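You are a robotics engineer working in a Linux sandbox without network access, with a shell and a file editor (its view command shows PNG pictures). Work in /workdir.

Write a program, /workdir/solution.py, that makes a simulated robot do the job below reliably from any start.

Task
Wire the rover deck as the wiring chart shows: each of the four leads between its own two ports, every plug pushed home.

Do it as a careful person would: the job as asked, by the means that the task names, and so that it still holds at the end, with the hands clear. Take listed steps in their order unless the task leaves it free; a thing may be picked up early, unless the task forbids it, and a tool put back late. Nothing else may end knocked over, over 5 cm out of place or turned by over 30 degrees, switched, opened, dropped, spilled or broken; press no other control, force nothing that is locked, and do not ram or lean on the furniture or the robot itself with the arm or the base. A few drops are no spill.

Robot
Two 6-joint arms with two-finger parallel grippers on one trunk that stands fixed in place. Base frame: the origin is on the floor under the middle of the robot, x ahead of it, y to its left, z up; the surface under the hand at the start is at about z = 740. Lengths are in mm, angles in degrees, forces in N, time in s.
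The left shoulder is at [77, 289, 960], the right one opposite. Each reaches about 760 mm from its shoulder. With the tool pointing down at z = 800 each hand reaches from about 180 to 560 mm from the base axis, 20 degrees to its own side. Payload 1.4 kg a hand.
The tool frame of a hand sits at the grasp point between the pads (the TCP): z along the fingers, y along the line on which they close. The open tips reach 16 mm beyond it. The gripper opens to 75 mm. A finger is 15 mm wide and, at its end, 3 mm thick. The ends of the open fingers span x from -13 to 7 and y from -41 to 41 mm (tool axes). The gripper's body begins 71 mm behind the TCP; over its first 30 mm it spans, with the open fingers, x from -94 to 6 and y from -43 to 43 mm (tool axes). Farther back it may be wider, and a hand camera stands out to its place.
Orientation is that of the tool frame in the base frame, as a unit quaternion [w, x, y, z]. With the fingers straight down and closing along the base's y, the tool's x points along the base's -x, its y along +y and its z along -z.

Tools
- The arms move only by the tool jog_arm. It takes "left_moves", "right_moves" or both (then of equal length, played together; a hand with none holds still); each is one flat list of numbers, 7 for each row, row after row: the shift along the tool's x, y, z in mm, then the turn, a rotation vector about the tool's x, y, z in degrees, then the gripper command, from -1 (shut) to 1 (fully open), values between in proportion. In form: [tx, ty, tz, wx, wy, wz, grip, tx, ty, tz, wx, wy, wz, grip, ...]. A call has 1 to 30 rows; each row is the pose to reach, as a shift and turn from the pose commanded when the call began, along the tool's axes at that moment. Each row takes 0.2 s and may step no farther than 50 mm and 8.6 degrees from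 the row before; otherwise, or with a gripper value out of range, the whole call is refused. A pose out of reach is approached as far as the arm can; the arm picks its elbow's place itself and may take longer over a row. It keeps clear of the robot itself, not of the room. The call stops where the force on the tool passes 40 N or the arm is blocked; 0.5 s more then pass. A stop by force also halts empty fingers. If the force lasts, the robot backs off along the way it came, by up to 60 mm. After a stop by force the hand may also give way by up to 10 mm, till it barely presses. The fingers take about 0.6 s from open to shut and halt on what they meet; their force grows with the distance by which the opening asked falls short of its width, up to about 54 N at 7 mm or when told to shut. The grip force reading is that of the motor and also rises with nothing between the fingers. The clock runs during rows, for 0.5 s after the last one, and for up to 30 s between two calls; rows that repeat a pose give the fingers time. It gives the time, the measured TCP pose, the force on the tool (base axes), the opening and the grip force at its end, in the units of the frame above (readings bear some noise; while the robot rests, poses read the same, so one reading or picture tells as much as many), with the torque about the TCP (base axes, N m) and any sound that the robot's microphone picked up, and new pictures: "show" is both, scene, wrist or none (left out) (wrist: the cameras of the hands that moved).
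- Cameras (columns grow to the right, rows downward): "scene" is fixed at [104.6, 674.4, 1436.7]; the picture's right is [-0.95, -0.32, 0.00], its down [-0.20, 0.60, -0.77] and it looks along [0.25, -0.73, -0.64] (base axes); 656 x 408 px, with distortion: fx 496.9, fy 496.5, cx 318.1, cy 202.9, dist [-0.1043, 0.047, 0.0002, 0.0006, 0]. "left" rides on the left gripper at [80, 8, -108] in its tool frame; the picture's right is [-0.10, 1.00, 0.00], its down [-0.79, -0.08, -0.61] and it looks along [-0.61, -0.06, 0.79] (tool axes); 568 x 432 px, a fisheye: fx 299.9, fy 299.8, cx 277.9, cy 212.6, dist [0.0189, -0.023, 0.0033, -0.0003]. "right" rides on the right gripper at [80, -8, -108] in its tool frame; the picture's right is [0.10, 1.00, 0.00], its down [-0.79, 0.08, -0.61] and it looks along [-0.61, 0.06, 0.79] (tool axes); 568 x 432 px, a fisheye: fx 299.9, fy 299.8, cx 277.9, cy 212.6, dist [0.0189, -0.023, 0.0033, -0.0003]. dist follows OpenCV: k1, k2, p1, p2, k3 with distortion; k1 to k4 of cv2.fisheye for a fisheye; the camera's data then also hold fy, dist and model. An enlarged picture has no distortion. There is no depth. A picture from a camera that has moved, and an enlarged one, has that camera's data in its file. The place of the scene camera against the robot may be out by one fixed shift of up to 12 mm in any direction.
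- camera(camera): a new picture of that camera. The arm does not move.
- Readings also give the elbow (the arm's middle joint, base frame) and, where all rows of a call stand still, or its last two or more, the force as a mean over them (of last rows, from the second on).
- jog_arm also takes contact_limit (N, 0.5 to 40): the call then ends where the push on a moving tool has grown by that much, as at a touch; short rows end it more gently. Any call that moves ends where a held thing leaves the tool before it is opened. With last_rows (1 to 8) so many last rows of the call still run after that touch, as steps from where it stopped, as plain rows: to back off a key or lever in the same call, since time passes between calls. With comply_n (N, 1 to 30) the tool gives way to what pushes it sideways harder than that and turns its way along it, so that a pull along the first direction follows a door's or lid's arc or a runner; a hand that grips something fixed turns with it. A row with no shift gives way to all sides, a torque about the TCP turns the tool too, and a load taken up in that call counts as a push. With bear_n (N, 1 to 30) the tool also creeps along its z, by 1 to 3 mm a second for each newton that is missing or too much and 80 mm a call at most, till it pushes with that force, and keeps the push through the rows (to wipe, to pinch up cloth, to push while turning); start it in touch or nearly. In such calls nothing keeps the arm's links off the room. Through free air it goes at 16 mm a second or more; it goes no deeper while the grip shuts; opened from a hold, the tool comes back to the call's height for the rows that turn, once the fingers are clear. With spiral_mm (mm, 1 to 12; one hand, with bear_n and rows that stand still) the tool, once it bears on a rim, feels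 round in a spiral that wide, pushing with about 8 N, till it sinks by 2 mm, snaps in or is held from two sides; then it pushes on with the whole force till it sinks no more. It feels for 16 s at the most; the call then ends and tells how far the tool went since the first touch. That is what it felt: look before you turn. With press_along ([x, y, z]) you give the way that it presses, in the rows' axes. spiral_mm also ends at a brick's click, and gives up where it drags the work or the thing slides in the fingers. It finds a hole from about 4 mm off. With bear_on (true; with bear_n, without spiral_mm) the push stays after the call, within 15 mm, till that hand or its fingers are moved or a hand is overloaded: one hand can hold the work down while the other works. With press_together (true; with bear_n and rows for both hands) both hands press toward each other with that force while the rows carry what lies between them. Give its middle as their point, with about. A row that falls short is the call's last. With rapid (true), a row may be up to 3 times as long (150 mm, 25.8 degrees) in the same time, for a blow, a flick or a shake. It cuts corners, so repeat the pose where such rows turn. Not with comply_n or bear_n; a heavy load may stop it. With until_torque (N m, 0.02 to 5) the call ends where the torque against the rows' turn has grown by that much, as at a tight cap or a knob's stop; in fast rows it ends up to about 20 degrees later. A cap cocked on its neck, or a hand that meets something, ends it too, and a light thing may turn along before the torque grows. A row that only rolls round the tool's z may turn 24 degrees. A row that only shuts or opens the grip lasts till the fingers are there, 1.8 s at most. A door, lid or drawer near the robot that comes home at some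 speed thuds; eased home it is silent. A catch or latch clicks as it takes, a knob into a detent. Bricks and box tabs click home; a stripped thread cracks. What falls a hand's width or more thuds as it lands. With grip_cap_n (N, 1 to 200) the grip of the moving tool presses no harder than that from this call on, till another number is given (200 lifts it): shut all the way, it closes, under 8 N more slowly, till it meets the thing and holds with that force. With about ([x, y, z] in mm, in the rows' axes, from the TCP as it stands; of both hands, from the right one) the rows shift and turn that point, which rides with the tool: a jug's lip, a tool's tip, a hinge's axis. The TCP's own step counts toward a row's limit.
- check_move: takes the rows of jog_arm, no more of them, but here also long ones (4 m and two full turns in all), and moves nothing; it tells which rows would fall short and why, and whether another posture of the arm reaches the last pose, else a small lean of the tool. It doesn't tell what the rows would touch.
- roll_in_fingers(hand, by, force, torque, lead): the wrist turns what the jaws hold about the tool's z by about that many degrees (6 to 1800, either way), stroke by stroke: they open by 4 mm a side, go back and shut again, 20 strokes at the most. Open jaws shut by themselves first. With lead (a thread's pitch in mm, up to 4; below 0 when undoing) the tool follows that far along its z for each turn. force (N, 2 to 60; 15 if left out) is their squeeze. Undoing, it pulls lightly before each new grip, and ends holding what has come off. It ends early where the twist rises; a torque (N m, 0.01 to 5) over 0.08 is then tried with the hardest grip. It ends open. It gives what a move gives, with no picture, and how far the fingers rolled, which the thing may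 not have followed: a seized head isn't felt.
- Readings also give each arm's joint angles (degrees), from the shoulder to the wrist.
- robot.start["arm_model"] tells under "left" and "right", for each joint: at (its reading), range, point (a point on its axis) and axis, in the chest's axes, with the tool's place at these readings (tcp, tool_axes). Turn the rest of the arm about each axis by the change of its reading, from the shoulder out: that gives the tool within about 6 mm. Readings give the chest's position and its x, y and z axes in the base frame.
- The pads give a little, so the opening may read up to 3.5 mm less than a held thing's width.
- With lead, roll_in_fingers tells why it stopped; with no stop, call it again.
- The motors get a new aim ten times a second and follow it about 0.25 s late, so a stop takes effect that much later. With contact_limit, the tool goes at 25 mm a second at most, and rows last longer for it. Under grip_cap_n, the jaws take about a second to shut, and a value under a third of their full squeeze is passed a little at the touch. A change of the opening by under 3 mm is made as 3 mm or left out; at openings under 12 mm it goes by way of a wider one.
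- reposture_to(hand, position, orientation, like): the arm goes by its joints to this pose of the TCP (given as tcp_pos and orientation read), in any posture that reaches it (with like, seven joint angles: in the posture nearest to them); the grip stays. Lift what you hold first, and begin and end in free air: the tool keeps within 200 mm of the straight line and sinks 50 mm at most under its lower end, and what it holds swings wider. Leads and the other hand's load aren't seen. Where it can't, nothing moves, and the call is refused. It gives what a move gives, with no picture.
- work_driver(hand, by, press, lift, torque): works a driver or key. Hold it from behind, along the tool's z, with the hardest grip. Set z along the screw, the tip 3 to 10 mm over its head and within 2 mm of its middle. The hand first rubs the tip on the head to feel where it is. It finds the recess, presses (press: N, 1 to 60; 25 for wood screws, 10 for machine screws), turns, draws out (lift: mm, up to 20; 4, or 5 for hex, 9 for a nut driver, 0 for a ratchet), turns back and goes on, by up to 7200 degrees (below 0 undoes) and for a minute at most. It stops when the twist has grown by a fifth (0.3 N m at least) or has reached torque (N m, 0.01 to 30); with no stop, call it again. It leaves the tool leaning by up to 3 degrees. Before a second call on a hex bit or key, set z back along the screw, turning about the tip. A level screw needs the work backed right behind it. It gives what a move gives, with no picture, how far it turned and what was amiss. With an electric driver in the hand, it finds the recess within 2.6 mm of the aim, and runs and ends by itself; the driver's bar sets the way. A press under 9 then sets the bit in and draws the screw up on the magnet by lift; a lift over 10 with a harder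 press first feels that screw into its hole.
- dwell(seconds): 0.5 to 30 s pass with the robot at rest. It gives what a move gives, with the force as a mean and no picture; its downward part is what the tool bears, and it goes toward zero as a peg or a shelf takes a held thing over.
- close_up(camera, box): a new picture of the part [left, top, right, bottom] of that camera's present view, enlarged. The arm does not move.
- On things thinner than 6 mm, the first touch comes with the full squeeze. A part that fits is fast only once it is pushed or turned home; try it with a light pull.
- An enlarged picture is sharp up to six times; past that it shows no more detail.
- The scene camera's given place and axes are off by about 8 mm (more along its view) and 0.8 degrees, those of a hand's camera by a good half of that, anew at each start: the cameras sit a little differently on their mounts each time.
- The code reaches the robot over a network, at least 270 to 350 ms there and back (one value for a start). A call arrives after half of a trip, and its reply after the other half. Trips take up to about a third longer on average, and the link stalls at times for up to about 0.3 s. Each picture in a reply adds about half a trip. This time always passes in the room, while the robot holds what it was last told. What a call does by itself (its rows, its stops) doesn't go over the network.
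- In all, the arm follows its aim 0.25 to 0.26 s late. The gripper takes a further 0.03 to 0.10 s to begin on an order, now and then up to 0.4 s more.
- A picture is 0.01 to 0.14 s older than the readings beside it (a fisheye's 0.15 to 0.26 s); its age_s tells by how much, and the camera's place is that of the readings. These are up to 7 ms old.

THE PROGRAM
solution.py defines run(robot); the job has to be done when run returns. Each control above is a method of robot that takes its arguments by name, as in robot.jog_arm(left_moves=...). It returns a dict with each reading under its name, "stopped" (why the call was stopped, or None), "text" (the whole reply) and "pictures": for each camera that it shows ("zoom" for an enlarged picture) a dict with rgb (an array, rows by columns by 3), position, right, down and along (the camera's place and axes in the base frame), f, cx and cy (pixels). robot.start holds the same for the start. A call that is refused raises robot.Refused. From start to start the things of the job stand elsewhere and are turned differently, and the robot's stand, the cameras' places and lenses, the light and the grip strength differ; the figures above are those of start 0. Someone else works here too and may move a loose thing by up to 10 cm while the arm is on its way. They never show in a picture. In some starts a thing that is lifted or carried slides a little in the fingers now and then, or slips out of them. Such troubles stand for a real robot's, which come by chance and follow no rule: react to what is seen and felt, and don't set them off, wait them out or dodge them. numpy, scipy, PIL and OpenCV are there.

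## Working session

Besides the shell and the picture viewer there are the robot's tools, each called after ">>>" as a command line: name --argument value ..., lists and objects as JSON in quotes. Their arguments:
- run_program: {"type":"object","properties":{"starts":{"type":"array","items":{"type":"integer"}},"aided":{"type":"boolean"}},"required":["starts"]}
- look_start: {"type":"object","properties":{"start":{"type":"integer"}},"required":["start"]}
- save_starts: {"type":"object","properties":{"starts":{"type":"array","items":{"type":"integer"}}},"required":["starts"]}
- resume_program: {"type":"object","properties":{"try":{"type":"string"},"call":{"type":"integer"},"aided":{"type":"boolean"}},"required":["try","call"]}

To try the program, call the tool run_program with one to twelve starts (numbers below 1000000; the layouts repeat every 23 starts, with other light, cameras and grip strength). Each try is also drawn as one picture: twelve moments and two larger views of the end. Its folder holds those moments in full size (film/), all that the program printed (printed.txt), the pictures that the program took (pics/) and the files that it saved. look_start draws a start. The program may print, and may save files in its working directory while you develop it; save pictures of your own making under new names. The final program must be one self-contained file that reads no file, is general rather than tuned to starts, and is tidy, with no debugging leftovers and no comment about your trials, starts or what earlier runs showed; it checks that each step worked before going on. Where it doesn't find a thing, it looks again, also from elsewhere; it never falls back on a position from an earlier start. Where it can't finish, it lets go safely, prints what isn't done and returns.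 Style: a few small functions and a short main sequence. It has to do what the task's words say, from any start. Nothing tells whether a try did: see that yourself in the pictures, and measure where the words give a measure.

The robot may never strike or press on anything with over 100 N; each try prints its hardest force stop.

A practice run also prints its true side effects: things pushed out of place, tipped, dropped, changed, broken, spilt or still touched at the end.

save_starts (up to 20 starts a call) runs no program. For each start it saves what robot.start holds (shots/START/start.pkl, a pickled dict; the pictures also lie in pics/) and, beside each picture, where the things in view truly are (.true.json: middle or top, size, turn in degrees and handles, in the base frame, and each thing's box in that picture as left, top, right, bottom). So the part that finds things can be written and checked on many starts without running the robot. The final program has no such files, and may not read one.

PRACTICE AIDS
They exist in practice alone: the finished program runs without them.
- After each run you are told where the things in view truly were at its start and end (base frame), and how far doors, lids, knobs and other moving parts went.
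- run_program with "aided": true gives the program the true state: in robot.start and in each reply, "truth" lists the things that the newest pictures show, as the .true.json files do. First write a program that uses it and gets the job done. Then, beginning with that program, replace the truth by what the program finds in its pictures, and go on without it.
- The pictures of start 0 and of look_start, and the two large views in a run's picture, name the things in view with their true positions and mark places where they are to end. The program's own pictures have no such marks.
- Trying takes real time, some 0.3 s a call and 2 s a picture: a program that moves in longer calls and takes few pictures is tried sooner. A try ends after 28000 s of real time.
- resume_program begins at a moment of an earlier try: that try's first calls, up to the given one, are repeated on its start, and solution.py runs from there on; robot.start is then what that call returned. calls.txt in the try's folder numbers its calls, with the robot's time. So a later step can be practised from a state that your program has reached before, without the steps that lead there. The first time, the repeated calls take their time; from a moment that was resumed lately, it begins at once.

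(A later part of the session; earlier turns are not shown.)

View /workdir/v/s694.png

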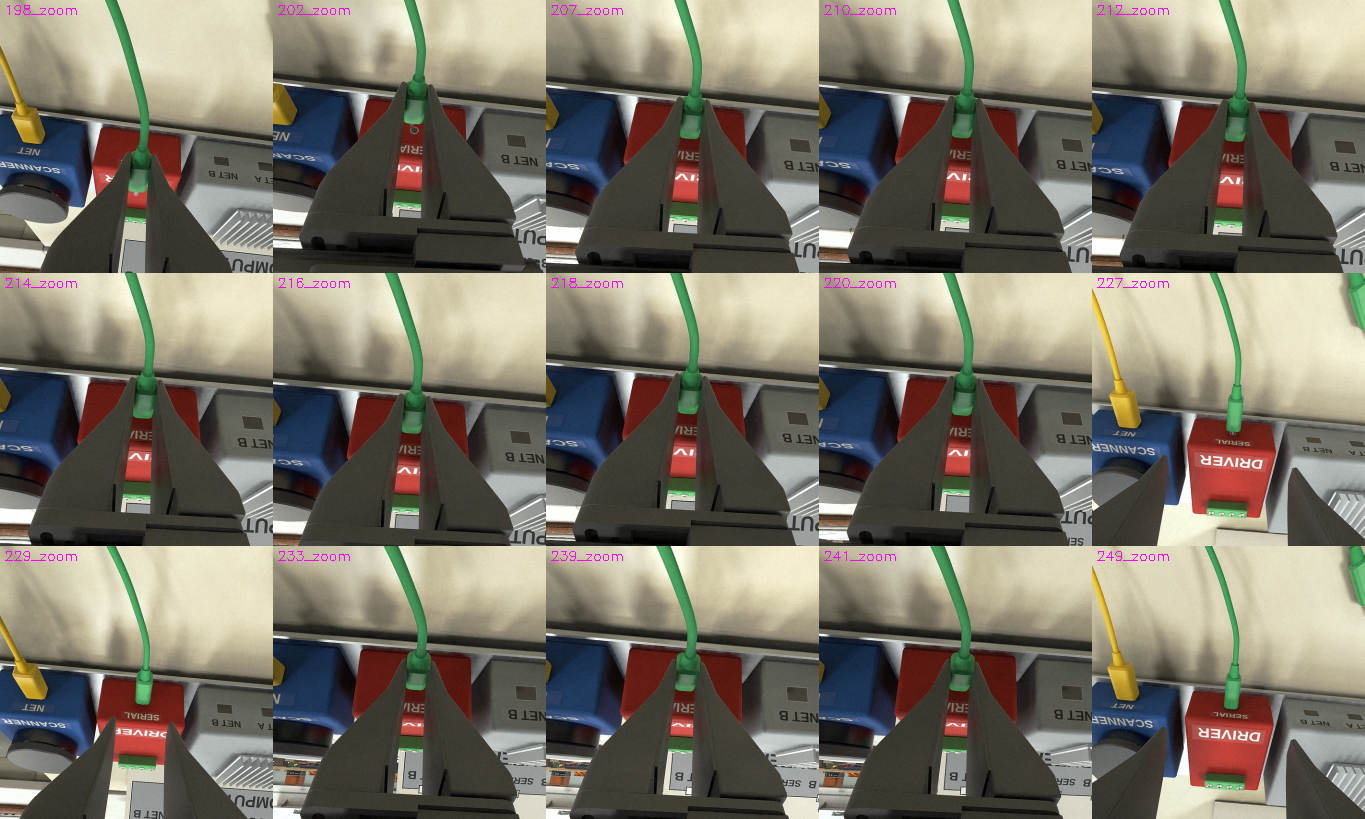

